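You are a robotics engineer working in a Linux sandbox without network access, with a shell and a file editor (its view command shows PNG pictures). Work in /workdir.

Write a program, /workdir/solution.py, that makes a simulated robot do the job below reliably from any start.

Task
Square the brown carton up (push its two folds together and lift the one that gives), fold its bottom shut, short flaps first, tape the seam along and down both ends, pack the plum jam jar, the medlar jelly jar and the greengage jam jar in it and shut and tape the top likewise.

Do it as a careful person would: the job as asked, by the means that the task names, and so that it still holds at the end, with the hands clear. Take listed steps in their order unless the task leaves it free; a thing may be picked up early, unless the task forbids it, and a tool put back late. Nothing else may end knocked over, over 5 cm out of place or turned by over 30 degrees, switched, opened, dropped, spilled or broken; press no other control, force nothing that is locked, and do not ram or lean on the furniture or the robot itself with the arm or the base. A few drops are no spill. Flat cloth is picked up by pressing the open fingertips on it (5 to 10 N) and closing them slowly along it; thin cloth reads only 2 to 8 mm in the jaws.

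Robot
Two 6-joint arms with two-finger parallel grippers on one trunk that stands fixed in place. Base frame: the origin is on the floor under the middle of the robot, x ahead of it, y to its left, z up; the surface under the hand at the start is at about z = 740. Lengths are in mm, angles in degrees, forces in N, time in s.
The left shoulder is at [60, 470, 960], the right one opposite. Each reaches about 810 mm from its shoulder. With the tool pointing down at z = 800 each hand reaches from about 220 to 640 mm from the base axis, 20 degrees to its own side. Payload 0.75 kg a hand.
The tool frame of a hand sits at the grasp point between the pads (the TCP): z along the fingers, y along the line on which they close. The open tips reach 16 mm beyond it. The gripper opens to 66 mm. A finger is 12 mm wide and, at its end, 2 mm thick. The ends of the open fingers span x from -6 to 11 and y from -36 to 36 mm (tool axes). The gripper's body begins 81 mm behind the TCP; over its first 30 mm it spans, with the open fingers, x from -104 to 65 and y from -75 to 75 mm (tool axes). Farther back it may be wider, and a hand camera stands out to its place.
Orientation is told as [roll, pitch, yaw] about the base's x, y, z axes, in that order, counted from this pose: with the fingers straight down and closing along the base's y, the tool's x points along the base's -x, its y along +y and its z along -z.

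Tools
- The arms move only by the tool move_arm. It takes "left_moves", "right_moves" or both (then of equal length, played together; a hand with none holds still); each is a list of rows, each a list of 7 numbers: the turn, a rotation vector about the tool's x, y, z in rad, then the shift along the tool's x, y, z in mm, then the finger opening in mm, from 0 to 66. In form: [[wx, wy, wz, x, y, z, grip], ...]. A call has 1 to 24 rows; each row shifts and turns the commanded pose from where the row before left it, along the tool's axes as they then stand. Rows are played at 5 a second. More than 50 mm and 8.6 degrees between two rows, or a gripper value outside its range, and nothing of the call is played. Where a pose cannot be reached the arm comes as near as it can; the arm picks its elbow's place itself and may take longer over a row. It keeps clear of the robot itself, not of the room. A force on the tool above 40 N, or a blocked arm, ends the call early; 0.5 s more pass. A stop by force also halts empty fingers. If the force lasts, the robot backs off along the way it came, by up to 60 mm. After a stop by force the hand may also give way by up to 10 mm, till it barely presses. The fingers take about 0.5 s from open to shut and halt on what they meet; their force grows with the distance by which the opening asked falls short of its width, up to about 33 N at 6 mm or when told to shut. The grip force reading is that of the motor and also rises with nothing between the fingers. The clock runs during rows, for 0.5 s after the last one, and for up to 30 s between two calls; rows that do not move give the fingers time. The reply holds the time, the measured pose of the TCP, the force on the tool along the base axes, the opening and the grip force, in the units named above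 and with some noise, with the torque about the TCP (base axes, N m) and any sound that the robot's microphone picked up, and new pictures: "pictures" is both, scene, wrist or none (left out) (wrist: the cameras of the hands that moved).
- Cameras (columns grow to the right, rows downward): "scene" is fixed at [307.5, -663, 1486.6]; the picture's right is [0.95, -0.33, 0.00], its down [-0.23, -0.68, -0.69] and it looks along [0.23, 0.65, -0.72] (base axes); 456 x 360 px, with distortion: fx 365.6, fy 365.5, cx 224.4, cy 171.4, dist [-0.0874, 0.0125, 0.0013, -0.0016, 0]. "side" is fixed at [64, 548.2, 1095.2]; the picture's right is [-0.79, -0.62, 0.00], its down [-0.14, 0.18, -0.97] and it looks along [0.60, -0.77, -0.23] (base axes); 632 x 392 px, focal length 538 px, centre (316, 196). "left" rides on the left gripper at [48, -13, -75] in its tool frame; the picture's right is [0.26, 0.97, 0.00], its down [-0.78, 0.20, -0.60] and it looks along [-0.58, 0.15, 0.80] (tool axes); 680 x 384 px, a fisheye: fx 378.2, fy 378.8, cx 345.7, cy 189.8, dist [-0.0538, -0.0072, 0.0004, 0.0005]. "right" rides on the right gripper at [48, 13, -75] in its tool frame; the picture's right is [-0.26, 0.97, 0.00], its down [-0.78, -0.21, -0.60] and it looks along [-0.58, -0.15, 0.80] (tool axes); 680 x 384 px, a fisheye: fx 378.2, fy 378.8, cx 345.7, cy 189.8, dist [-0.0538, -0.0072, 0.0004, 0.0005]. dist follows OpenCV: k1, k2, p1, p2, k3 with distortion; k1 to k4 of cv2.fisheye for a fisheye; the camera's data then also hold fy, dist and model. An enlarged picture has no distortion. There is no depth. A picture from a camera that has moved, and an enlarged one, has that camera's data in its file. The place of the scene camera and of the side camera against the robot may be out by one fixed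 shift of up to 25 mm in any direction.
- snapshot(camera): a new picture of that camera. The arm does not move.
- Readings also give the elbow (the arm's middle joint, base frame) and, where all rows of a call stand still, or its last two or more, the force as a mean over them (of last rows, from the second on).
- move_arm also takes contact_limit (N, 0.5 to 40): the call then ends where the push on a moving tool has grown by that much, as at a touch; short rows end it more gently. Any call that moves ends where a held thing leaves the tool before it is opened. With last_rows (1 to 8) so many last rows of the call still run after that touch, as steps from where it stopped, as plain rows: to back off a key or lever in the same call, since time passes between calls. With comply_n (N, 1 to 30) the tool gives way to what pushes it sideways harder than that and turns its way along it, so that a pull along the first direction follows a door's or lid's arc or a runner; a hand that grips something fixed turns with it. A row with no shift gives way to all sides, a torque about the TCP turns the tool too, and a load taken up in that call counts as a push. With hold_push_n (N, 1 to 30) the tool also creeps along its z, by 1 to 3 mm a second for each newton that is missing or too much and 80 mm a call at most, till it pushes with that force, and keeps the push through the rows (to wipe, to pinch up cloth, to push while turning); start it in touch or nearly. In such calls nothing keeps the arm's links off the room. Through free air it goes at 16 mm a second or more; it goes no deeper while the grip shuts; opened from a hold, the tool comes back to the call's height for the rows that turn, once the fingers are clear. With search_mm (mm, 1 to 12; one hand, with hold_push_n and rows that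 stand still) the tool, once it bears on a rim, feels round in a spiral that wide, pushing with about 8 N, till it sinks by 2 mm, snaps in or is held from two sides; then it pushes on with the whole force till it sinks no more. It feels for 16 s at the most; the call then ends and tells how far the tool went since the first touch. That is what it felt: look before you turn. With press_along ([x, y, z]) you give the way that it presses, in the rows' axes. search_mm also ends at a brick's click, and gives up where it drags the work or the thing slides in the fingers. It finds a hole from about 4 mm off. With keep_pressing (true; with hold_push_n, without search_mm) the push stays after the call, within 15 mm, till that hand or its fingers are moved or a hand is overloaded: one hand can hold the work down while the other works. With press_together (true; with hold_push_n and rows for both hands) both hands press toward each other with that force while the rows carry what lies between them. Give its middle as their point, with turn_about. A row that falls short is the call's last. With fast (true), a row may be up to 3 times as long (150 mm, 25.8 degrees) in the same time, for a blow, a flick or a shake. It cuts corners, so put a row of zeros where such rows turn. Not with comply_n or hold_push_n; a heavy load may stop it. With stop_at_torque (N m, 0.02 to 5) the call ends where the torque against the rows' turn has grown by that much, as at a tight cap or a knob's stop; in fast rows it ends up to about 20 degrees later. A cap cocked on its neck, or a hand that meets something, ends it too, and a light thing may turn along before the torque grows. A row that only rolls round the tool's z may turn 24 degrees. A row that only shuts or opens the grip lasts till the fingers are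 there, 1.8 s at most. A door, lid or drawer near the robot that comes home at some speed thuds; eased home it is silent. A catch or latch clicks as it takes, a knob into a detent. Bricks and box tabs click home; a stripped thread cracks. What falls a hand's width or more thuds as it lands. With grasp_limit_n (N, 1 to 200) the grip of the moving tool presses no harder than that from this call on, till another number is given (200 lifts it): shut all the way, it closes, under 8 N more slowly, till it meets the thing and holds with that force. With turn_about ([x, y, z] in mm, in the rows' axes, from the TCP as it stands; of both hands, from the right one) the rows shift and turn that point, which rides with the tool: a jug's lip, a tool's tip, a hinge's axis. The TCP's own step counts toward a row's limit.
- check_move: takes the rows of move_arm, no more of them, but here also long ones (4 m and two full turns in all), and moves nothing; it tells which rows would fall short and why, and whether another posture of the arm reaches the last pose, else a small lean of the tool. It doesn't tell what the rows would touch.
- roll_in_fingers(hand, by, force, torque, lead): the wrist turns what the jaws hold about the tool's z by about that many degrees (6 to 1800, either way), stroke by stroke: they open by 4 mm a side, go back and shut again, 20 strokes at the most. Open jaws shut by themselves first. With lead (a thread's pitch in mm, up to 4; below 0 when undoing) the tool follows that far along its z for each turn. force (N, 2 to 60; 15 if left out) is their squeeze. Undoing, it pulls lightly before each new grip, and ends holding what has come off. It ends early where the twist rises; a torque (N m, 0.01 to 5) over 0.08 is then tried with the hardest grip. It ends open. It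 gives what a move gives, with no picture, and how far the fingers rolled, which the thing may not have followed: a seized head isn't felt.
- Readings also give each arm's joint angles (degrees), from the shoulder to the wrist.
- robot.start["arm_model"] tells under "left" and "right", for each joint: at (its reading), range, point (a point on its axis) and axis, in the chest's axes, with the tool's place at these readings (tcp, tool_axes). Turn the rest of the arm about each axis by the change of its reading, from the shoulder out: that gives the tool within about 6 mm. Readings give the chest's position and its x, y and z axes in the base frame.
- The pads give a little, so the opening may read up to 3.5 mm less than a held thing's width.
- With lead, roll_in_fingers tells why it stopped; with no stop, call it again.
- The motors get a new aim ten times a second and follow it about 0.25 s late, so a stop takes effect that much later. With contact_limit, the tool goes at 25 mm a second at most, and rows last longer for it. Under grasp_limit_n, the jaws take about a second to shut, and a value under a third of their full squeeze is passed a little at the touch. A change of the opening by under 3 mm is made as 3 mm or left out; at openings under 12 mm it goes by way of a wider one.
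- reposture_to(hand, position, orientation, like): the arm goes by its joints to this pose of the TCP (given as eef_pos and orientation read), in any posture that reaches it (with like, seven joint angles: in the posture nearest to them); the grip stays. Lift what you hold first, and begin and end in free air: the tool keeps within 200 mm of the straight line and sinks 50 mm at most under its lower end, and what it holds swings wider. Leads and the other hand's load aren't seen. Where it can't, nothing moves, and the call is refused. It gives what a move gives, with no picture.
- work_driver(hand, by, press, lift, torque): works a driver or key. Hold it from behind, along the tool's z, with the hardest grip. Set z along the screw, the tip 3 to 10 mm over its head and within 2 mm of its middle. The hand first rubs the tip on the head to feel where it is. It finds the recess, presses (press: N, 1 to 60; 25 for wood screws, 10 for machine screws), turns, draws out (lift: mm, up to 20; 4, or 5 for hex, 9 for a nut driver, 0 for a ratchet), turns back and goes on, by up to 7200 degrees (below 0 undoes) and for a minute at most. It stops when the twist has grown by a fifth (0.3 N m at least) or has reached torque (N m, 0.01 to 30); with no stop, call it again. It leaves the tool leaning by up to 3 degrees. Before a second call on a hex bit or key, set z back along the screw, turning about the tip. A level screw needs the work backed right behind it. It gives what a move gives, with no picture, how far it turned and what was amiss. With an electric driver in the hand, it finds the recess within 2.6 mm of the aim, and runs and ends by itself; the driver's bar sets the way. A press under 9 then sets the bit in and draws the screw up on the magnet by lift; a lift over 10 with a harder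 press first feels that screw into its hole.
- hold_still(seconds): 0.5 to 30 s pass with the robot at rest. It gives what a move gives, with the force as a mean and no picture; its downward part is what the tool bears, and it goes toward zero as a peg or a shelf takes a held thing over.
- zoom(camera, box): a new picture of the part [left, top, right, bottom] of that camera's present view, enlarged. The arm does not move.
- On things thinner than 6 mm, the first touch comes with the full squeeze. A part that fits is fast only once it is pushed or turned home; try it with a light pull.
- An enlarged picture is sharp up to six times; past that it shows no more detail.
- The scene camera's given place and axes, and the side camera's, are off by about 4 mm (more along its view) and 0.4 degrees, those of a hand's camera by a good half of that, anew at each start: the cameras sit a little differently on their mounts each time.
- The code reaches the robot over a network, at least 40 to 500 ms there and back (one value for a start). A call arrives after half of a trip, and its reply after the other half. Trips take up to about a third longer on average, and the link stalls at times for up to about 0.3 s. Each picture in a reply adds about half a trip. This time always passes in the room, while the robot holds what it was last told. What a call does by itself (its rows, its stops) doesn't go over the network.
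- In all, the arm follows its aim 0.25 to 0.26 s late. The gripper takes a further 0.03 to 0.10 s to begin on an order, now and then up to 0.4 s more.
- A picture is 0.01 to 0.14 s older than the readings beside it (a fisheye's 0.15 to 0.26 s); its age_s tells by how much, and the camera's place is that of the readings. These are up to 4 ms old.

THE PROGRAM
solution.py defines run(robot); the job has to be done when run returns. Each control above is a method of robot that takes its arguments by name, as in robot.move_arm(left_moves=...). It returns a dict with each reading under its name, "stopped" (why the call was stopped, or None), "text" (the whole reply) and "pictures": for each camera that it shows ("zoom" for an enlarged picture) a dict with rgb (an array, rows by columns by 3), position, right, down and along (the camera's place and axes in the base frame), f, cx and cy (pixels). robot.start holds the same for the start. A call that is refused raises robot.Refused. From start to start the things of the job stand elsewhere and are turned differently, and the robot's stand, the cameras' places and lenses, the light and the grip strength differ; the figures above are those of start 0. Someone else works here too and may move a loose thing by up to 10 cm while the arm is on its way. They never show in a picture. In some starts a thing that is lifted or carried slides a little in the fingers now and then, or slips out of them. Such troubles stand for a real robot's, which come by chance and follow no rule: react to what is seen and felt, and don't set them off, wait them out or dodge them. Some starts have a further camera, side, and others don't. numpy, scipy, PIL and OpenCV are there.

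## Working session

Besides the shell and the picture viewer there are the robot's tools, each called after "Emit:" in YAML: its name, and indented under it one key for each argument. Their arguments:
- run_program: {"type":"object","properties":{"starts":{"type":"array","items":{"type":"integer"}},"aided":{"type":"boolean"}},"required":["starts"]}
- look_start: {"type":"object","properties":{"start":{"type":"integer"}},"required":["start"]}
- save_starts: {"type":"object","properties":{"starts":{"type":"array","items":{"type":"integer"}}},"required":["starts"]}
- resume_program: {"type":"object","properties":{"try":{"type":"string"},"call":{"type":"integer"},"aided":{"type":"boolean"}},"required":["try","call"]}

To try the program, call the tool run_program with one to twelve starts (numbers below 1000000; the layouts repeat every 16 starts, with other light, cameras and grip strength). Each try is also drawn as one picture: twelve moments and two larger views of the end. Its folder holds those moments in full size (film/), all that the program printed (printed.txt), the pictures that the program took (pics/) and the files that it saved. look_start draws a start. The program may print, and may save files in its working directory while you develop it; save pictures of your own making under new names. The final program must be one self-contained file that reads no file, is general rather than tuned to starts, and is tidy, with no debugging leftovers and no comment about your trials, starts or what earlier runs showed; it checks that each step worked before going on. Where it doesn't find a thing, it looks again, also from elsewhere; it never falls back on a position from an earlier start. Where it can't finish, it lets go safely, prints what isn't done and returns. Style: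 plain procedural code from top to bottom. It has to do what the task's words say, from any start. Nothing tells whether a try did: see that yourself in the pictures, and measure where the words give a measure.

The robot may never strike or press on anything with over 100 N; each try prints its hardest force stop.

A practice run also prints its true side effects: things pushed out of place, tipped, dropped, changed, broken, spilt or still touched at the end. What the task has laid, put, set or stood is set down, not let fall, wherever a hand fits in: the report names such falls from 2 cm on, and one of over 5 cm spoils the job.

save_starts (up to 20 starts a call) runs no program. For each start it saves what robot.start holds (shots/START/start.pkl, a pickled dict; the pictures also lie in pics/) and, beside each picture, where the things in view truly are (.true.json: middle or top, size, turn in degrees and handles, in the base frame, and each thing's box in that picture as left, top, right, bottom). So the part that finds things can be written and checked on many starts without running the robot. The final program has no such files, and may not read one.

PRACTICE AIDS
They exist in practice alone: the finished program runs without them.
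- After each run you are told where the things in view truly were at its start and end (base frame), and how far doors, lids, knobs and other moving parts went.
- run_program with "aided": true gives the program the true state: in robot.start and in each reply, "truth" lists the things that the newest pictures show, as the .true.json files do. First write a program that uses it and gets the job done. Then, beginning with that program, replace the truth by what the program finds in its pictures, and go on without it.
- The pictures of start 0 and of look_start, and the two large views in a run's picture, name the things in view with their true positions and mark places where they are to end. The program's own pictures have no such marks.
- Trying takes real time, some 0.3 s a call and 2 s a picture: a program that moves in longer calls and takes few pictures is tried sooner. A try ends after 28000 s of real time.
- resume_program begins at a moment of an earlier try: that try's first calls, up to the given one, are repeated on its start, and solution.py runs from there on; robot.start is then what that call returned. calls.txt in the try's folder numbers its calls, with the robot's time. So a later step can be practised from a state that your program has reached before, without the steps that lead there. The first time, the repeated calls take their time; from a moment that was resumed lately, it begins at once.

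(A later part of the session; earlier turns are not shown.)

Emit:
run_program:
  starts: [1020,1010,1022,1023,1024,1025,1026,1027,1028,1029,1030,1031]

```text
start 1020: the program ran to its end; ended at 1526 s after 955 calls; force stops 0; side effects: none; picture: runs/099_start1020/film.png
truly, at the start (base frame, mm): brown carton middle [476.0, -116.0, 742.0], turned -98.0 degrees; plum jam jar middle [483.0, 85.0, 772.0], turned 6.0 degrees; brown carton inside top [435.0, -110.0, 813.0], turned -98.0 degrees; medlar jelly jar middle [362.0, 207.0, 772.0], turned -20.0 degrees; greengage jam jar middle [559.0, 124.0, 772.0], turned -9.0 degrees; brown carton front bottom flap middle [393.0, -104.0, 742.0], turned to 0.0 degrees (shut 90.0, open 0.0); brown carton left bottom flap middle [401.0, -75.0, 748.0], turned to 0.0 degrees (shut 90.0, open 0.0); brown carton back bottom flap middle [373.0, -242.0, 751.0], turned to 0.0 degrees (shut 90.0, open 0.0); brown carton left wall middle [481.0, -86.0, 748.0], turned to 2.0 degrees (shut 90.0, open 0.0); brown carton back wall middle [456.0, -254.0, 751.0], turned to 178.0 degrees (shut 90.0, open 0.0); brown carton left top flap middle [560.0, -97.0, 748.0], turned to 0.0 degrees (shut 90.0, open 0.0); brown carton front top flap middle [559.0, -128.0, 742.0], turned to 0.0 degrees (shut 90.0, open 0.0); brown carton back top flap middle [539.0, -266.0, 751.0], turned to 0.0 degrees (shut 90.0, open 0.0); red tape gun middle [495.0, -454.0, 769.0], turned 33.0 degrees
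truly, at the end (base frame, mm): brown carton middle [327.0, -176.0, 790.0], turned 152.0 degrees; plum jam jar middle [365.0, -69.0, 778.0], turned 122.0 degrees; brown carton inside top [360.0, -113.0, 748.0], turned 152.0 degrees; medlar jelly jar middle [379.0, -128.0, 778.0], turned 177.0 degrees; greengage jam jar middle [328.0, -141.0, 778.0], turned -123.0 degrees
truly, parts that move: brown carton front bottom flap turns from 90 (shut) to 0 (open) degrees: 0 at the start, -0.5 to 90.3 on the way, 90 at the end; brown carton left bottom flap turns from 90 (shut) to 0 (open) degrees: 0 at the start, -4.5 to 105.9 on the way, 89.7 at the end; brown carton back bottom flap turns from 90 (shut) to 0 (open) degrees: 0 at the start, 0 to 90.3 on the way, 90 at the end; brown carton left wall turns from 90 (shut) to 0 (open) degrees: 2 at the start, 2 to 135 on the way, 91.8 at the end; brown carton back wall turns from 90 (shut) to 0 (open) degrees: 178 at the start, 45 to 178 on the way, 88.2 at the end; brown carton left top flap turns from 90 (shut) to 0 (open) degrees: 0 at the start, -0.1 to 104 on the way, 90 at the end; brown carton front top flap turns from 90 (shut) to 0 (open) degrees: 0 at the start, -2.4 to 90.4 on the way, 90.2 at the end; brown carton back top flap turns from 90 (shut) to 0 (open) degrees: 0 at the start, -3.5 to 90.5 on the way, 90.3 at the end
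Trouble: the fingers have missed the jar.
Trouble: the jar has slipped out of the fingers.
The carton is packed and taped.

start 1010: the program ran to its end; ended at 1422 s after 854 calls; force stops 0; side effects: none; picture: runs/099_start1010/film.png
truly, at the start (base frame, mm): brown carton middle [429.0, -66.0, 742.0], turned -78.0 degrees; plum jam jar middle [284.0, 167.0, 772.0], turned -147.0 degrees; brown carton inside top [388.0, -75.0, 813.0], turned -78.0 degrees; medlar jelly jar middle [421.0, 375.0, 772.0], turned 125.0 degrees; greengage jam jar middle [491.0, 258.0, 772.0], turned -63.0 degrees; brown carton left bottom flap middle [345.0, -53.0, 748.0], turned to 0.0 degrees (shut 90.0, open 0.0); brown carton left wall middle [423.0, -36.0, 748.0], turned to 2.0 degrees (shut 90.0, open 0.0); brown carton front bottom flap middle [347.0, -83.0, 742.0], turned to 0.0 degrees (shut 90.0, open 0.0); brown carton left top flap middle [501.0, -20.0, 748.0], turned to 0.0 degrees (shut 90.0, open 0.0); brown carton front top flap middle [511.0, -48.0, 742.0], turned to 0.0 degrees (shut 90.0, open 0.0); brown carton back bottom flap middle [377.0, -220.0, 751.0], turned to 0.0 degrees (shut 90.0, open 0.0); brown carton back wall middle [458.0, -203.0, 751.0], turned to 178.0 degrees (shut 90.0, open 0.0); brown carton right bottom flap middle [387.0, -249.0, 744.0], turned to -0.0 degrees (shut 90.0, open 0.0); brown carton right wall middle [465.0, -232.0, 744.0], turned to 2.0 degrees (shut 90.0, open 0.0); brown carton back top flap middle [540.0, -185.0, 751.0], turned to 0.0 degrees (shut 90.0, open 0.0); brown carton right top flap middle [543.0, -215.0, 744.0], turned to -0.0 degrees (shut 90.0, open 0.0)
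truly, at the end (base frame, mm): brown carton middle [321.0, -178.0, 790.0], turned 153.0 degrees; plum jam jar middle [357.0, -79.0, 777.0], turned -19.0 degrees; brown carton inside top [355.0, -115.0, 748.0], turned 153.0 degrees; medlar jelly jar middle [373.0, -129.0, 778.0], turned -100.0 degrees; greengage jam jar middle [321.0, -142.0, 778.0], turned -169.0 degrees
truly, parts that move: brown carton left bottom flap turns from 90 (shut) to 0 (open) degrees: 0 at the start, -4 to 104.3 on the way, 89.7 at the end; brown carton left wall turns from 90 (shut) to 0 (open) degrees: 2 at the start, 2 to 135 on the way, 89.5 at the end; brown carton front bottom flap turns from 90 (shut) to 0 (open) degrees: 0 at the start, -0.6 to 90.3 on the way, 90 at the end; brown carton left top flap turns from 90 (shut) to 0 (open) degrees: 0 at the start, 0 to 105.9 on the way, 90 at the end; brown carton front top flap turns from 90 (shut) to 0 (open) degrees: 0 at the start, -0.6 to 90.4 on the way, 90.2 at the end; brown carton back bottom flap turns from 90 (shut) to 0 (open) degrees: 0 at the start, -0.9 to 90.3 on the way, 90 at the end; brown carton back wall turns from 90 (shut) to 0 (open) degrees: 178 at the start, 45 to 178 on the way, 90.5 at the end; brown carton right bottom flap turns from 90 (shut) to 0 (open) degrees: -0 at the start, -0 to 106.6 on the way, 89.7 at the end
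The carton is packed and taped.

start 1022: the program ran to its end; ended at 1702 s after 900 calls; force stops 0; side effects: none; picture: runs/099_start1022/film.png
truly, at the start (base frame, mm): brown carton middle [281.0, -178.0, 742.0], turned -83.0 degrees; plum jam jar middle [507.0, 77.0, 772.0], turned 62.0 degrees; brown carton inside top [239.0, -183.0, 813.0], turned -83.0 degrees; medlar jelly jar middle [393.0, 205.0, 772.0], turned 174.0 degrees; greengage jam jar middle [342.0, 19.0, 772.0], turned -60.0 degrees; brown carton left wall middle [278.0, -148.0, 748.0], turned to 2.0 degrees (shut 90.0, open 0.0); brown carton left top flap middle [357.0, -139.0, 748.0], turned to 0.0 degrees (shut 90.0, open 0.0); brown carton front top flap middle [364.0, -169.0, 742.0], turned to 0.0 degrees (shut 90.0, open 0.0); brown carton left bottom flap middle [198.0, -158.0, 748.0], turned to 0.0 degrees (shut 90.0, open 0.0); brown carton front bottom flap middle [198.0, -188.0, 742.0], turned to 0.0 degrees (shut 90.0, open 0.0); brown carton back wall middle [298.0, -317.0, 751.0], turned to 178.0 degrees (shut 90.0, open 0.0); brown carton back top flap middle [381.0, -307.0, 751.0], turned to 0.0 degrees (shut 90.0, open 0.0); brown carton back bottom flap middle [214.0, -327.0, 751.0], turned to 0.0 degrees (shut 90.0, open 0.0); leaflet middle [687.0, -131.0, 873.0], turned -92.0 degrees
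truly, at the end (base frame, mm): brown carton middle [324.0, -179.0, 790.0], turned 154.0 degrees; plum jam jar middle [359.0, -68.0, 778.0], turned -170.0 degrees; medlar jelly jar middle [376.0, -127.0, 778.0], turned 13.0 degrees; greengage jam jar middle [322.0, -144.0, 778.0], turned -133.0 degrees
truly, parts that move: brown carton left wall turns from 90 (shut) to 0 (open) degrees: 2 at the start, 2 to 135 on the way, 89.2 at the end; brown carton left top flap turns from 90 (shut) to 0 (open) degrees: 0 at the start, 0 to 107.7 on the way, 90 at the end; brown carton front top flap turns from 90 (shut) to 0 (open) degrees: 0 at the start, -0.8 to 90.4 on the way, 90.2 at the end; brown carton left bottom flap turns from 90 (shut) to 0 (open) degrees: 0 at the start, -4.4 to 104.6 on the way, 89.7 at the end; brown carton front bottom flap turns from 90 (shut) to 0 (open) degrees: 0 at the start, -1 to 90.4 on the way, 90 at the end; brown carton back wall turns from 90 (shut) to 0 (open) degrees: 178 at the start, 45 to 178 on the way, 90.8 at the end; brown carton back top flap turns from 90 (shut) to 0 (open) degrees: 0 at the start, -2.2 to 90.4 on the way, 90.3 at the end; brown carton back bottom flap turns from 90 (shut) to 0 (open) degrees: 0 at the start, 0 to 90.4 on the way, 90 at the end
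The carton is packed and taped.

start 1023: the program ran to its end; ended at 1642 s after 875 calls; force stops 0; side effects: none; picture: runs/099_start1023/film.png
truly, at the start (base frame, mm): brown carton middle [305.0, -30.0, 742.0], turned -90.0 degrees; plum jam jar middle [423.0, 109.0, 772.0], turned -175.0 degrees; brown carton inside top [263.0, -30.0, 813.0], turned -90.0 degrees; medlar jelly jar middle [442.0, 321.0, 772.0], turned -161.0 degrees; greengage jam jar middle [529.0, 125.0, 772.0], turned -35.0 degrees; brown carton left wall middle [305.0, 0.0, 748.0], turned to 2.0 degrees (shut 90.0, open 0.0); brown carton left bottom flap middle [225.0, 0.0, 748.0], turned to 0.0 degrees (shut 90.0, open 0.0); brown carton front bottom flap middle [221.0, -30.0, 742.0], turned to 0.0 degrees (shut 90.0, open 0.0); brown carton back wall middle [305.0, -170.0, 751.0], turned to 178.0 degrees (shut 90.0, open 0.0); brown carton back bottom flap middle [221.0, -170.0, 751.0], turned to 0.0 degrees (shut 90.0, open 0.0); brown carton left top flap middle [385.0, 0.0, 748.0], turned to 0.0 degrees (shut 90.0, open 0.0); brown carton front top flap middle [389.0, -30.0, 742.0], turned to 0.0 degrees (shut 90.0, open 0.0); brown carton right wall middle [305.0, -200.0, 744.0], turned to 2.0 degrees (shut 90.0, open 0.0); brown carton back top flap middle [389.0, -170.0, 751.0], turned to 0.0 degrees (shut 90.0, open 0.0); brown carton right bottom flap middle [225.0, -200.0, 744.0], turned to -0.0 degrees (shut 90.0, open 0.0); brown carton right top flap middle [385.0, -200.0, 744.0], turned to -0.0 degrees (shut 90.0, open 0.0)
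truly, at the end (base frame, mm): brown carton middle [317.0, -180.0, 790.0], turned 150.0 degrees; plum jam jar middle [357.0, -74.0, 777.0], turned -63.0 degrees; brown carton inside top [353.0, -118.0, 748.0], turned 150.0 degrees; medlar jelly jar middle [367.0, -128.0, 778.0], turned 20.0 degrees; greengage jam jar middle [317.0, -143.0, 778.0], turned -141.0 degrees
truly, parts that move: brown carton left wall turns from 90 (shut) to 0 (open) degrees: 2 at the start, 2 to 135 on the way, 87.9 at the end; brown carton left bottom flap turns from 90 (shut) to 0 (open) degrees: 0 at the start, -4.3 to 102.8 on the way, 89.7 at the end; brown carton front bottom flap turns from 90 (shut) to 0 (open) degrees: 0 at the start, -1.4 to 90.4 on the way, 90 at the end; brown carton back wall turns from 90 (shut) to 0 (open) degrees: 178 at the start, 45 to 178 on the way, 92.1 at the end; brown carton back bottom flap turns from 90 (shut) to 0 (open) degrees: 0 at the start, -1.7 to 90.3 on the way, 90 at the end; brown carton left top flap turns from 90 (shut) to 0 (open) degrees: 0 at the start, 0 to 102.8 on the way, 90 at the end; brown carton front top flap turns from 90 (shut) to 0 (open) degrees: 0 at the start, -2.5 to 90.4 on the way, 90.2 at the end; brown carton right wall turns from 90 (shut) to 0 (open) degrees: 2 at the start, 2 to 135 on the way, 87.9 at the end
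The carton is packed and taped.

start 1024: the program ran to its end; ended at 1480 s after 902 calls; force stops 0; side effects: none; picture: runs/099_start1024/film.png
truly, at the start (base frame, mm): plum jam jar middle [435.0, 91.0, 772.0], turned 158.0 degrees; brown carton inside top [455.0, -122.0, 813.0], turned -86.0 degrees; medlar jelly jar middle [532.0, 63.0, 772.0], turned 121.0 degrees; greengage jam jar middle [642.0, 91.0, 772.0], turned 161.0 degrees; brown carton left bottom flap middle [415.0, -94.0, 748.0], turned to 0.0 degrees (shut 90.0, open 0.0); brown carton front bottom flap middle [413.0, -125.0, 742.0], turned to 0.0 degrees (shut 90.0, open 0.0); brown carton back bottom flap middle [423.0, -264.0, 751.0], turned to 0.0 degrees (shut 90.0, open 0.0); brown carton right bottom flap middle [429.0, -294.0, 744.0], turned to -0.0 degrees (shut 90.0, open 0.0); brown carton left wall middle [495.0, -89.0, 748.0], turned to 2.0 degrees (shut 90.0, open 0.0); brown carton back wall middle [507.0, -258.0, 751.0], turned to 178.0 degrees (shut 90.0, open 0.0); brown carton right wall middle [509.0, -288.0, 744.0], turned to 2.0 degrees (shut 90.0, open 0.0); brown carton left top flap middle [574.0, -83.0, 748.0], turned to 0.0 degrees (shut 90.0, open 0.0); brown carton front top flap middle [580.0, -112.0, 742.0], turned to 0.0 degrees (shut 90.0, open 0.0); brown carton back top flap middle [591.0, -252.0, 751.0], turned to 0.0 degrees (shut 90.0, open 0.0); brown carton right top flap middle [589.0, -282.0, 744.0], turned to -0.0 degrees (shut 90.0, open 0.0)
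truly, at the end (base frame, mm): brown carton middle [329.0, -179.0, 790.0], turned 151.0 degrees; plum jam jar middle [370.0, -69.0, 778.0], turned -74.0 degrees; brown carton inside top [364.0, -116.0, 748.0], turned 151.0 degrees; medlar jelly jar middle [382.0, -126.0, 778.0], turned -73.0 degrees; greengage jam jar middle [332.0, -142.0, 778.0], turned 145.0 degrees
truly, parts that move: brown carton left bottom flap turns from 90 (shut) to 0 (open) degrees: 0 at the start, -3.6 to 105.2 on the way, 89.7 at the end; brown carton front bottom flap turns from 90 (shut) to 0 (open) degrees: 0 at the start, -1.5 to 90.4 on the way, 90 at the end; brown carton back bottom flap turns from 90 (shut) to 0 (open) degrees: 0 at the start, -1.9 to 90.3 on the way, 90 at the end; brown carton right bottom flap turns from 90 (shut) to 0 (open) degrees: -0 at the start, -0 to 105.6 on the way, 89.7 at the end; brown carton left wall turns from 90 (shut) to 0 (open) degrees: 2 at the start, 2 to 135 on the way, 89.6 at the end; brown carton back wall turns from 90 (shut) to 0 (open) degrees: 178 at the start, 45 to 178 on the way, 90.4 at the end; brown carton right wall turns from 90 (shut) to 0 (open) degrees: 2 at the start, 2 to 135 on the way, 89.6 at the end; brown carton left top flap turns from 90 (shut) to 0 (open) degrees: 0 at the start, -0.1 to 104.4 on the way, 90 at the end
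Trouble: the jar has slipped out of the fingers.
The carton is packed and taped.

start 1025: the program ran to its end; ended at 1002 s after 545 calls; force stops 0; side effects: none; picture: runs/099_start1025/film.png
truly, at the start (base frame, mm): brown carton middle [379.0, -160.0, 742.0], turned -85.0 degrees; plum jam jar middle [295.0, 57.0, 772.0], turned -99.0 degrees; brown carton inside top [337.0, -163.0, 813.0], turned -85.0 degrees; medlar jelly jar middle [396.0, 198.0, 772.0], turned 4.0 degrees; greengage jam jar middle [448.0, 3.0, 772.0], turned -42.0 degrees; brown carton left bottom flap middle [297.0, -137.0, 748.0], turned to 0.0 degrees (shut 90.0, open 0.0); brown carton front bottom flap middle [295.0, -167.0, 742.0], turned to 0.0 degrees (shut 90.0, open 0.0); brown carton left wall middle [376.0, -130.0, 748.0], turned to 2.0 degrees (shut 90.0, open 0.0); brown carton back bottom flap middle [307.0, -306.0, 751.0], turned to 0.0 degrees (shut 90.0, open 0.0); brown carton left top flap middle [456.0, -123.0, 748.0], turned to 0.0 degrees (shut 90.0, open 0.0); brown carton back wall middle [391.0, -299.0, 751.0], turned to 178.0 degrees (shut 90.0, open 0.0); brown carton front top flap middle [463.0, -153.0, 742.0], turned to 0.0 degrees (shut 90.0, open 0.0); brown carton right bottom flap middle [314.0, -336.0, 744.0], turned to -0.0 degrees (shut 90.0, open 0.0); brown carton right wall middle [393.0, -330.0, 744.0], turned to 2.0 degrees (shut 90.0, open 0.0); brown carton back top flap middle [474.0, -292.0, 751.0], turned to 0.0 degrees (shut 90.0, open 0.0); brown carton right top flap middle [473.0, -323.0, 744.0], turned to -0.0 degrees (shut 90.0, open 0.0)
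truly, at the end (base frame, mm): brown carton middle [246.0, -151.0, 859.0], turned -46.0 degrees; plum jam jar middle [502.0, 400.0, 772.0], turned -54.0 degrees; brown carton inside top [298.0, -101.0, 901.0], turned -46.0 degrees; medlar jelly jar middle [591.0, 401.0, 772.0], turned 33.0 degrees; greengage jam jar middle [549.0, 311.0, 772.0], turned -13.0 degrees; brown carton back wall middle [349.0, -51.0, 859.0], turned to 90.1 degrees (shut 90.0, open 0.0); brown carton back bottom flap middle [334.0, -66.0, 935.0], turned to 38.2 degrees (shut 90.0, open 0.0); brown carton front bottom flap middle [262.0, -136.0, 935.0], turned to 38.0 degrees (shut 90.0, open 0.0); brown carton back top flap middle [349.0, -52.0, 775.0], turned to 1.4 degrees (shut 90.0, open 0.0); brown carton front top flap middle [246.0, -150.0, 775.0], turned to 1.0 degrees (shut 90.0, open 0.0); brown carton right bottom flap middle [344.0, -149.0, 906.0], turned to 85.4 degrees (shut 90.0, open 0.0); brown carton right wall middle [369.0, -174.0, 859.0], turned to 89.9 degrees (shut 90.0, open 0.0); brown carton left bottom flap middle [252.0, -53.0, 906.0], turned to 85.4 degrees (shut 90.0, open 0.0); brown carton left wall middle [227.0, -28.0, 859.0], turned to 89.9 degrees (shut 90.0, open 0.0); brown carton right top flap middle [368.0, -174.0, 779.0], turned to 0.1 degrees (shut 90.0, open 0.0); brown carton left top flap middle [227.0, -28.0, 779.0], turned to -0.0 degrees (shut 90.0, open 0.0)
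truly, parts that move: brown carton left bottom flap turns from 90 (shut) to 0 (open) degrees: 0 at the start, -4.4 to 118.6 on the way, 85.4 at the end; brown carton front bottom flap turns from 90 (shut) to 0 (open) degrees: 0 at the start, -1.4 to 90.3 on the way, 38 at the end; brown carton left wall turns from 90 (shut) to 0 (open) degrees: 2 at the start, 2 to 135 on the way, 89.9 at the end; brown carton back bottom flap turns from 90 (shut) to 0 (open) degrees: 0 at the start, -1.9 to 90.3 on the way, 38.2 at the end; brown carton left top flap turns from 90 (shut) to 0 (open) degrees: 0 at the start, 0 to 0 on the way, -0 at the end; brown carton back wall turns from 90 (shut) to 0 (open) degrees: 178 at the start, 45 to 178 on the way, 90.1 at the end; brown carton front top flap turns from 90 (shut) to 0 (open) degrees: 0 at the start, -5 to 8.4 on the way, 1 at the end; brown carton right bottom flap turns from 90 (shut) to 0 (open) degrees: -0 at the start, -0 to 105.5 on the way, 85.4 at the end
Trouble: the roller does not stay on the near wall.
Trouble: the right arm was stopped on its way.
Trouble: a move is out of the arm's reach.
Trouble: a move is out of the arm's reach.
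Trouble: a move is out of the arm's reach.
Trouble: a move is out of the arm's reach.
Trouble: a move is out of the arm's reach.
Trouble: a move is out of the arm's reach.
Not done: tape its bottom, lay the tape gun aside, pack the jars, fold its top shut, tape its top, put the tape gun back.
The arms stay where they are: a move is out of the arm's reach.

start 1026: the program ran to its end; ended at 1517 s after 842 calls; force stops 0; side effects: none; picture: runs/099_start1026/film.png
truly, at the start (base frame, mm): brown carton middle [429.0, -66.0, 742.0], turned -78.0 degrees; plum jam jar middle [284.0, 167.0, 772.0], turned -147.0 degrees; brown carton inside top [388.0, -75.0, 813.0], turned -78.0 degrees; medlar jelly jar middle [421.0, 375.0, 772.0], turned 125.0 degrees; greengage jam jar middle [491.0, 258.0, 772.0], turned -63.0 degrees; brown carton left bottom flap middle [345.0, -53.0, 748.0], turned to 0.0 degrees (shut 90.0, open 0.0); brown carton front bottom flap middle [347.0, -83.0, 742.0], turned to 0.0 degrees (shut 90.0, open 0.0); brown carton left wall middle [423.0, -36.0, 748.0], turned to 2.0 degrees (shut 90.0, open 0.0); brown carton left top flap middle [501.0, -20.0, 748.0], turned to 0.0 degrees (shut 90.0, open 0.0); brown carton back bottom flap middle [377.0, -220.0, 751.0], turned to 0.0 degrees (shut 90.0, open 0.0); brown carton front top flap middle [511.0, -48.0, 742.0], turned to 0.0 degrees (shut 90.0, open 0.0); brown carton back wall middle [458.0, -203.0, 751.0], turned to 178.0 degrees (shut 90.0, open 0.0); brown carton back top flap middle [540.0, -185.0, 751.0], turned to 0.0 degrees (shut 90.0, open 0.0); leaflet middle [753.0, -96.0, 873.0], turned -97.0 degrees
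truly, at the end (base frame, mm): brown carton middle [320.0, -179.0, 790.0], turned 153.0 degrees; plum jam jar middle [356.0, -70.0, 778.0], turned -18.0 degrees; brown carton inside top [352.0, -115.0, 748.0], turned 153.0 degrees; medlar jelly jar middle [372.0, -126.0, 778.0], turned -101.0 degrees; greengage jam jar middle [319.0, -145.0, 778.0], turned -167.0 degrees
truly, parts that move: brown carton left bottom flap turns from 90 (shut) to 0 (open) degrees: 0 at the start, -4.3 to 104.8 on the way, 89.7 at the end; brown carton front bottom flap turns from 90 (shut) to 0 (open) degrees: 0 at the start, -1.5 to 90.3 on the way, 90 at the end; brown carton left wall turns from 90 (shut) to 0 (open) degrees: 2 at the start, 2 to 135 on the way, 91.9 at the end; brown carton left top flap turns from 90 (shut) to 0 (open) degrees: 0 at the start, 0 to 103.3 on the way, 90 at the end; brown carton back bottom flap turns from 90 (shut) to 0 (open) degrees: 0 at the start, -1.9 to 90.3 on the way, 90 at the end; brown carton front top flap turns from 90 (shut) to 0 (open) degrees: 0 at the start, -0.5 to 90.3 on the way, 90.2 at the end; brown carton back wall turns from 90 (shut) to 0 (open) degrees: 178 at the start, 45 to 178 on the way, 88.1 at the end; brown carton back top flap turns from 90 (shut) to 0 (open) degrees: 0 at the start, -4.6 to 90.4 on the way, 90.3 at the end
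The carton is packed and taped.

start 1027: the program ran to its end; ended at 1888 s after 1042 calls; force stops 0; side effects: none; picture: runs/099_start1027/film.png
truly, at the start (base frame, mm): brown carton middle [455.0, -180.0, 742.0], turned -90.0 degrees; plum jam jar middle [611.0, 124.0, 772.0], turned 173.0 degrees; brown carton inside top [413.0, -180.0, 813.0], turned -90.0 degrees; medlar jelly jar middle [398.0, 19.0, 772.0], turned -171.0 degrees; greengage jam jar middle [532.0, 57.0, 772.0], turned 177.0 degrees; brown carton front bottom flap middle [371.0, -180.0, 742.0], turned to 0.0 degrees (shut 90.0, open 0.0); brown carton left bottom flap middle [375.0, -150.0, 748.0], turned to 0.0 degrees (shut 90.0, open 0.0); brown carton back bottom flap middle [371.0, -320.0, 751.0], turned to 0.0 degrees (shut 90.0, open 0.0); brown carton left wall middle [455.0, -150.0, 748.0], turned to 2.0 degrees (shut 90.0, open 0.0); brown carton right bottom flap middle [375.0, -350.0, 744.0], turned to -0.0 degrees (shut 90.0, open 0.0); brown carton back wall middle [455.0, -320.0, 751.0], turned to 178.0 degrees (shut 90.0, open 0.0); brown carton right wall middle [455.0, -350.0, 744.0], turned to 2.0 degrees (shut 90.0, open 0.0); brown carton left top flap middle [535.0, -150.0, 748.0], turned to 0.0 degrees (shut 90.0, open 0.0); brown carton front top flap middle [539.0, -180.0, 742.0], turned to 0.0 degrees (shut 90.0, open 0.0); brown carton back top flap middle [539.0, -320.0, 751.0], turned to 0.0 degrees (shut 90.0, open 0.0); brown carton right top flap middle [535.0, -350.0, 744.0], turned to -0.0 degrees (shut 90.0, open 0.0)
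truly, at the end (base frame, mm): brown carton middle [326.0, -176.0, 790.0], turned 151.0 degrees; plum jam jar middle [365.0, -69.0, 778.0], turned -74.0 degrees; brown carton inside top [361.0, -114.0, 748.0], turned 151.0 degrees; medlar jelly jar middle [378.0, -128.0, 778.0], turned 8.0 degrees; greengage jam jar middle [325.0, -141.0, 778.0], turned 89.0 degrees
truly, parts that move: brown carton front bottom flap turns from 90 (shut) to 0 (open) degrees: 0 at the start, -3.3 to 90.3 on the way, 90 at the end; brown carton left bottom flap turns from 90 (shut) to 0 (open) degrees: 0 at the start, -3.3 to 117 on the way, 89.7 at the end; brown carton back bottom flap turns from 90 (shut) to 0 (open) degrees: 0 at the start, -3 to 90.3 on the way, 90 at the end; brown carton left wall turns from 90 (shut) to 0 (open) degrees: 2 at the start, 2 to 135 on the way, 89.5 at the end; brown carton right bottom flap turns from 90 (shut) to 0 (open) degrees: -0 at the start, -0 to 105.7 on the way, 89.7 at the end; brown carton back wall turns from 90 (shut) to 0 (open) degrees: 178 at the start, 45 to 178 on the way, 90.5 at the end; brown carton right wall turns from 90 (shut) to 0 (open) degrees: 2 at the start, 2 to 135 on the way, 89.5 at the end; brown carton left top flap turns from 90 (shut) to 0 (open) degrees: 0 at the start, 0 to 102.8 on the way, 90 at the end
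Trouble: the flaps are not folded.
The carton is packed and taped.

start 1028: the program ran to its end; ended at 1541 s after 955 calls; force stops 0; side effects: none; picture: runs/099_start1028/film.png
truly, at the start (base frame, mm): brown carton middle [395.0, 4.0, 742.0], turned -79.0 degrees; plum jam jar middle [576.0, 185.0, 772.0], turned -12.0 degrees; brown carton inside top [353.0, -4.0, 813.0], turned -79.0 degrees; medlar jelly jar middle [343.0, 278.0, 772.0], turned -140.0 degrees; greengage jam jar middle [433.0, 246.0, 772.0], turned 154.0 degrees; brown carton back bottom flap middle [339.0, -149.0, 751.0], turned to 0.0 degrees (shut 90.0, open 0.0); brown carton back wall middle [421.0, -134.0, 751.0], turned to 178.0 degrees (shut 90.0, open 0.0); brown carton front bottom flap middle [312.0, -12.0, 742.0], turned to 0.0 degrees (shut 90.0, open 0.0); brown carton left bottom flap middle [310.0, 18.0, 748.0], turned to 0.0 degrees (shut 90.0, open 0.0); brown carton left wall middle [389.0, 33.0, 748.0], turned to 2.0 degrees (shut 90.0, open 0.0); brown carton right bottom flap middle [348.0, -178.0, 744.0], turned to -0.0 degrees (shut 90.0, open 0.0); brown carton right wall middle [427.0, -163.0, 744.0], turned to 2.0 degrees (shut 90.0, open 0.0); brown carton back top flap middle [503.0, -118.0, 751.0], turned to 0.0 degrees (shut 90.0, open 0.0); brown carton front top flap middle [477.0, 20.0, 742.0], turned to 0.0 degrees (shut 90.0, open 0.0); brown carton left top flap middle [467.0, 49.0, 748.0], turned to 0.0 degrees (shut 90.0, open 0.0); brown carton right top flap middle [505.0, -148.0, 744.0], turned to -0.0 degrees (shut 90.0, open 0.0)
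truly, at the end (base frame, mm): brown carton middle [340.0, -177.0, 790.0], turned 151.0 degrees; plum jam jar middle [378.0, -67.0, 778.0], turned 100.0 degrees; brown carton inside top [374.0, -114.0, 748.0], turned 151.0 degrees; medlar jelly jar middle [389.0, -126.0, 778.0], turned 53.0 degrees; greengage jam jar middle [338.0, -141.0, 778.0], turned 49.0 degrees
truly, parts that move: brown carton back bottom flap turns from 90 (shut) to 0 (open) degrees: 0 at the start, -2.9 to 90.3 on the way, 90 at the end; brown carton back wall turns from 90 (shut) to 0 (open) degrees: 178 at the start, 45 to 178 on the way, 90.9 at the end; brown carton front bottom flap turns from 90 (shut) to 0 (open) degrees: 0 at the start, -2.5 to 90.3 on the way, 90 at the end; brown carton left bottom flap turns from 90 (shut) to 0 (open) degrees: 0 at the start, -3 to 102.7 on the way, 89.7 at the end; brown carton left wall turns from 90 (shut) to 0 (open) degrees: 2 at the start, 2 to 135 on the way, 89.1 at the end; brown carton right bottom flap turns from 90 (shut) to 0 (open) degrees: -0 at the start, -0 to 103.9 on the way, 89.7 at the end; brown carton right wall turns from 90 (shut) to 0 (open) degrees: 2 at the start, 2 to 135 on the way, 89.1 at the end; brown carton back top flap turns from 90 (shut) to 0 (open) degrees: 0 at the start, -3.3 to 90.3 on the way, 90.3 at the end
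Trouble: the jar has slipped out of the fingers.
Trouble: the fingers have missed the jar.
The carton is packed and taped.

start 1029: the program ran to its end; ended at 1740 s after 901 calls; force stops 0; side effects: none; picture: runs/099_start1029/film.png
truly, at the start (base frame, mm): brown carton middle [355.0, -180.0, 742.0], turned -90.0 degrees; plum jam jar middle [555.0, -36.0, 772.0], turned 58.0 degrees; brown carton inside top [313.0, -180.0, 813.0], turned -90.0 degrees; medlar jelly jar middle [570.0, 92.0, 772.0], turned -178.0 degrees; greengage jam jar middle [350.0, 116.0, 772.0], turned 142.0 degrees; brown carton back top flap middle [439.0, -320.0, 751.0], turned to 0.0 degrees (shut 90.0, open 0.0); brown carton right top flap middle [435.0, -350.0, 744.0], turned to -0.0 degrees (shut 90.0, open 0.0); brown carton back wall middle [355.0, -320.0, 751.0], turned to 178.0 degrees (shut 90.0, open 0.0); brown carton right wall middle [355.0, -350.0, 744.0], turned to 2.0 degrees (shut 90.0, open 0.0); brown carton front top flap middle [439.0, -180.0, 742.0], turned to 0.0 degrees (shut 90.0, open 0.0); brown carton left top flap middle [435.0, -150.0, 748.0], turned to 0.0 degrees (shut 90.0, open 0.0); brown carton back bottom flap middle [271.0, -320.0, 751.0], turned to 0.0 degrees (shut 90.0, open 0.0); brown carton left wall middle [355.0, -150.0, 748.0], turned to 2.0 degrees (shut 90.0, open 0.0); brown carton right bottom flap middle [275.0, -350.0, 744.0], turned to -0.0 degrees (shut 90.0, open 0.0); brown carton front bottom flap middle [271.0, -180.0, 742.0], turned to 0.0 degrees (shut 90.0, open 0.0); brown carton left bottom flap middle [275.0, -150.0, 748.0], turned to 0.0 degrees (shut 90.0, open 0.0)
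truly, at the end (base frame, mm): brown carton middle [333.0, -176.0, 790.0], turned 152.0 degrees; plum jam jar middle [370.0, -66.0, 778.0], turned -129.0 degrees; brown carton inside top [367.0, -113.0, 748.0], turned 152.0 degrees; medlar jelly jar middle [383.0, -119.0, 778.0], turned -10.0 degrees; greengage jam jar middle [333.0, -134.0, 778.0], turned 68.0 degrees
truly, parts that move: brown carton back top flap turns from 90 (shut) to 0 (open) degrees: 0 at the start, -2.9 to 90.4 on the way, 90.3 at the end; brown carton right top flap turns from 90 (shut) to 0 (open) degrees: -0 at the start, -0 to 105.7 on the way, 90 at the end; brown carton back wall turns from 90 (shut) to 0 (open) degrees: 178 at the start, 45 to 178 on the way, 92.7 at the end; brown carton right wall turns from 90 (shut) to 0 (open) degrees: 2 at the start, 2 to 135 on the way, 87.3 at the end; brown carton front top flap turns from 90 (shut) to 0 (open) degrees: 0 at the start, -2.8 to 90.3 on the way, 90.2 at the end; brown carton left top flap turns from 90 (shut) to 0 (open) degrees: 0 at the start, -0.1 to 106.1 on the way, 90 at the end; brown carton back bottom flap turns from 90 (shut) to 0 (open) degrees: 0 at the start, -0.6 to 90.3 on the way, 90 at the end; brown carton left wall turns from 90 (shut) to 0 (open) degrees: 2 at the start, 2 to 135 on the way, 87.3 at the end
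The carton is packed and taped.

start 1030: the program ran to its end; ended at 1438 s after 856 calls; force stops 0; side effects: none; picture: runs/099_start1030/film.png
truly, at the start (base frame, mm): brown carton middle [268.0, -156.0, 742.0], turned -92.0 degrees; plum jam jar middle [379.0, 238.0, 772.0], turned -120.0 degrees; brown carton inside top [226.0, -154.0, 813.0], turned -92.0 degrees; medlar jelly jar middle [323.0, 158.0, 772.0], turned -87.0 degrees; greengage jam jar middle [417.0, 37.0, 772.0], turned 110.0 degrees; brown carton left top flap middle [349.0, -129.0, 748.0], turned to 0.0 degrees (shut 90.0, open 0.0); brown carton left wall middle [270.0, -126.0, 748.0], turned to 2.0 degrees (shut 90.0, open 0.0); brown carton front top flap middle [352.0, -159.0, 742.0], turned to 0.0 degrees (shut 90.0, open 0.0); brown carton left bottom flap middle [190.0, -122.0, 748.0], turned to 0.0 degrees (shut 90.0, open 0.0); brown carton back top flap middle [347.0, -299.0, 751.0], turned to 0.0 degrees (shut 90.0, open 0.0); brown carton front bottom flap middle [185.0, -152.0, 742.0], turned to 0.0 degrees (shut 90.0, open 0.0); brown carton back wall middle [263.0, -295.0, 751.0], turned to 178.0 degrees (shut 90.0, open 0.0); brown carton right top flap middle [342.0, -329.0, 744.0], turned to -0.0 degrees (shut 90.0, open 0.0); brown carton right wall middle [262.0, -326.0, 744.0], turned to 2.0 degrees (shut 90.0, open 0.0); leaflet middle [610.0, -202.0, 873.0], turned -86.0 degrees; brown carton back bottom flap middle [179.0, -292.0, 751.0], turned to 0.0 degrees (shut 90.0, open 0.0)
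truly, at the end (base frame, mm): brown carton middle [314.0, -178.0, 790.0], turned 153.0 degrees; plum jam jar middle [349.0, -71.0, 778.0], turned -8.0 degrees; brown carton inside top [346.0, -114.0, 748.0], turned 153.0 degrees; medlar jelly jar middle [365.0, -128.0, 778.0], turned 93.0 degrees; greengage jam jar middle [313.0, -140.0, 778.0], turned 21.0 degrees
truly, parts that move: brown carton left top flap turns from 90 (shut) to 0 (open) degrees: 0 at the start, -0.1 to 102.6 on the way, 90 at the end; brown carton left wall turns from 90 (shut) to 0 (open) degrees: 2 at the start, 2 to 135 on the way, 89.7 at the end; brown carton front top flap turns from 90 (shut) to 0 (open) degrees: 0 at the start, -1.1 to 90.4 on the way, 90.2 at the end; brown carton left bottom flap turns from 90 (shut) to 0 (open) degrees: 0 at the start, -4.3 to 105 on the way, 89.7 at the end; brown carton back top flap turns from 90 (shut) to 0 (open) degrees: 0 at the start, -1.7 to 90.3 on the way, 90.3 at the end; brown carton front bottom flap turns from 90 (shut) to 0 (open) degrees: 0 at the start, -1 to 90.3 on the way, 90 at the end; brown carton back wall turns from 90 (shut) to 0 (open) degrees: 178 at the start, 45 to 178 on the way, 90.3 at the end; brown carton right top flap turns from 90 (shut) to 0 (open) degrees: -0 at the start, -0 to 102 on the way, 90 at the end
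The carton is packed and taped.

start 1031: the program ran to its end; ended at 1762 s after 940 calls; force stops 0; side effects: none; picture: runs/099_start1031/film.png
truly, at the start (base frame, mm): plum jam jar middle [353.0, 208.0, 772.0], turned -123.0 degrees; brown carton inside top [455.0, -174.0, 813.0], turned -118.0 degrees; medlar jelly jar middle [597.0, -11.0, 772.0], turned 117.0 degrees; greengage jam jar middle [318.0, 62.0, 772.0], turned 75.0 degrees; brown carton back bottom flap middle [352.0, -278.0, 751.0], turned to 0.0 degrees (shut 90.0, open 0.0); brown carton front bottom flap middle [418.0, -155.0, 742.0], turned to 0.0 degrees (shut 90.0, open 0.0); brown carton left bottom flap middle [436.0, -130.0, 748.0], turned to 0.0 degrees (shut 90.0, open 0.0); brown carton right bottom flap middle [342.0, -307.0, 744.0], turned to -0.0 degrees (shut 90.0, open 0.0); brown carton back wall middle [426.0, -318.0, 751.0], turned to 178.0 degrees (shut 90.0, open 0.0); brown carton left wall middle [506.0, -168.0, 748.0], turned to 2.0 degrees (shut 90.0, open 0.0); brown carton right wall middle [412.0, -344.0, 744.0], turned to 2.0 degrees (shut 90.0, open 0.0); brown carton back top flap middle [500.0, -357.0, 751.0], turned to 0.0 degrees (shut 90.0, open 0.0); brown carton left top flap middle [577.0, -205.0, 748.0], turned to 0.0 degrees (shut 90.0, open 0.0); brown carton front top flap middle [566.0, -234.0, 742.0], turned to 0.0 degrees (shut 90.0, open 0.0); brown carton right top flap middle [483.0, -382.0, 744.0], turned to -0.0 degrees (shut 90.0, open 0.0)
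truly, at the end (base frame, mm): brown carton middle [322.0, -178.0, 790.0], turned 148.0 degrees; plum jam jar middle [363.0, -71.0, 778.0], turned -15.0 degrees; brown carton inside top [360.0, -117.0, 748.0], turned 148.0 degrees; medlar jelly jar middle [374.0, -130.0, 778.0], turned 11.0 degrees; greengage jam jar middle [322.0, -143.0, 778.0], turned -3.0 degrees
truly, parts that move: brown carton back bottom flap turns from 90 (shut) to 0 (open) degrees: 0 at the start, 0 to 90.3 on the way, 90 at the end; brown carton front bottom flap turns from 90 (shut) to 0 (open) degrees: 0 at the start, 0 to 90.3 on the way, 90 at the end; brown carton left bottom flap turns from 90 (shut) to 0 (open) degrees: 0 at the start, -4.4 to 108.7 on the way, 89.7 at the end; brown carton right bottom flap turns from 90 (shut) to 0 (open) degrees: -0 at the start, -0 to 106.1 on the way, 89.7 at the end; brown carton back wall turns from 90 (shut) to 0 (open) degrees: 178 at the start, 45 to 178 on the way, 92.8 at the end; brown carton left wall turns from 90 (shut) to 0 (open) degrees: 2 at the start, 2 to 135 on the way, 87.2 at the end; brown carton right wall turns from 90 (shut) to 0 (open) degrees: 2 at the start, 2 to 135 on the way, 87.2 at the end; brown carton back top flap turns from 90 (shut) to 0 (open) degrees: 0 at the start, -3.4 to 90.4 on the way, 90.3 at the end
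The carton is packed and taped.
```

```bash
cd /workdir; cat dev/tc.py; python3 dev/tc.py 099 1022,1023,1024,1026,1027
```

```text
"""python3 dev/tc.py RUNPREFIX s,s,s : last tape-check pictures (near, top, far) of bottom and top of each start -> v/a.png"""
import sys,glob,json,os,numpy as np
from PIL import Image,ImageDraw
rows=[]
for s in sys.argv[2].split(','):
    fs=sorted(glob.glob('/workdir/runs/%s_start%s/pics/*.json'%(sys.argv[1],s)),key=lambda f:int(os.path.basename(f).split('_')[0]))
    L=[]
    for f in fs:
        j=json.load(open(f)); a=np.array(j['along']); p=np.array(j['position'])
        L.append((f,'left' in f[-12:],-np.degrees(np.arcsin(a[2])),p+a*270))
    row=[]
    for up in (68,0):
        checks=[]
        for i,(f,left,e,hit) in enumerate(L):
            hit=hit-[0,0,up]; on=checks and checks[-1]['end']==i-1
            if left and 20<e<60 and abs(hit[2]-812)<22 and np.hypot(hit[0]-265,hit[1]+58)<55:
                if on and not checks[-1]['top']: checks[-1].update(near=f,end=i)
                else: checks.append(dict(near=f,top=[],far=None,end=i))
            elif on:
                c=checks[-1]
                if left and e>58 and abs(hit[2]-838)<22 and not c['far']: c['top'].append(f); c['end']=i
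                elif not left and c['top'] and abs(hit[2]-815)<25 and np.hypot(hit[0]-448,hit[1]+142)<60: c.update(far=f,end=i)
        print(s,up,[(os.path.basename(c['near']).split('_')[0],len(c['top']),bool(c['far'])) for c in checks])
        full=[c for c in checks if c['far']]
        row+=[full[-1]['near'],full[-1]['top'][-1],full[-1]['far']] if full else [None]*3
    rows.append((s,row))
w,h=250,200; M=Image.new('RGB',(w*6,h*len(rows)))
for r,(s,fs) in enumerate(rows):
    for k,f in enumerate(fs):
        if not f: continue
        im=Image.open(f[:-4]+'png').convert('RGB').crop((126,16,566,368)).resize((w,h),Image.LANCZOS); ImageDraw.Draw(im).text((4,4),s+' '+os.path.basename(f)[:-5],fill='blue'); M.paste(im,(k*w,r*h))
M.save('/workdir/v/a.png')
1022 68 [('574', 1, True)]
1022 0 [('951', 2, True)]
1023 68 [('540', 1, True)]
1023 0 [('202', 0, False), ('924', 2, True)]
1024 68 [('581', 2, False)]
1024 0 [('949', 2, True)]
1026 68 [('512', 2, True)]
1026 0 [('741', 0, False), ('893', 1, True)]
1027 68 [('706', 1, True)]
1027 0 [('209', 0, False), ('1094', 2, True)]
```

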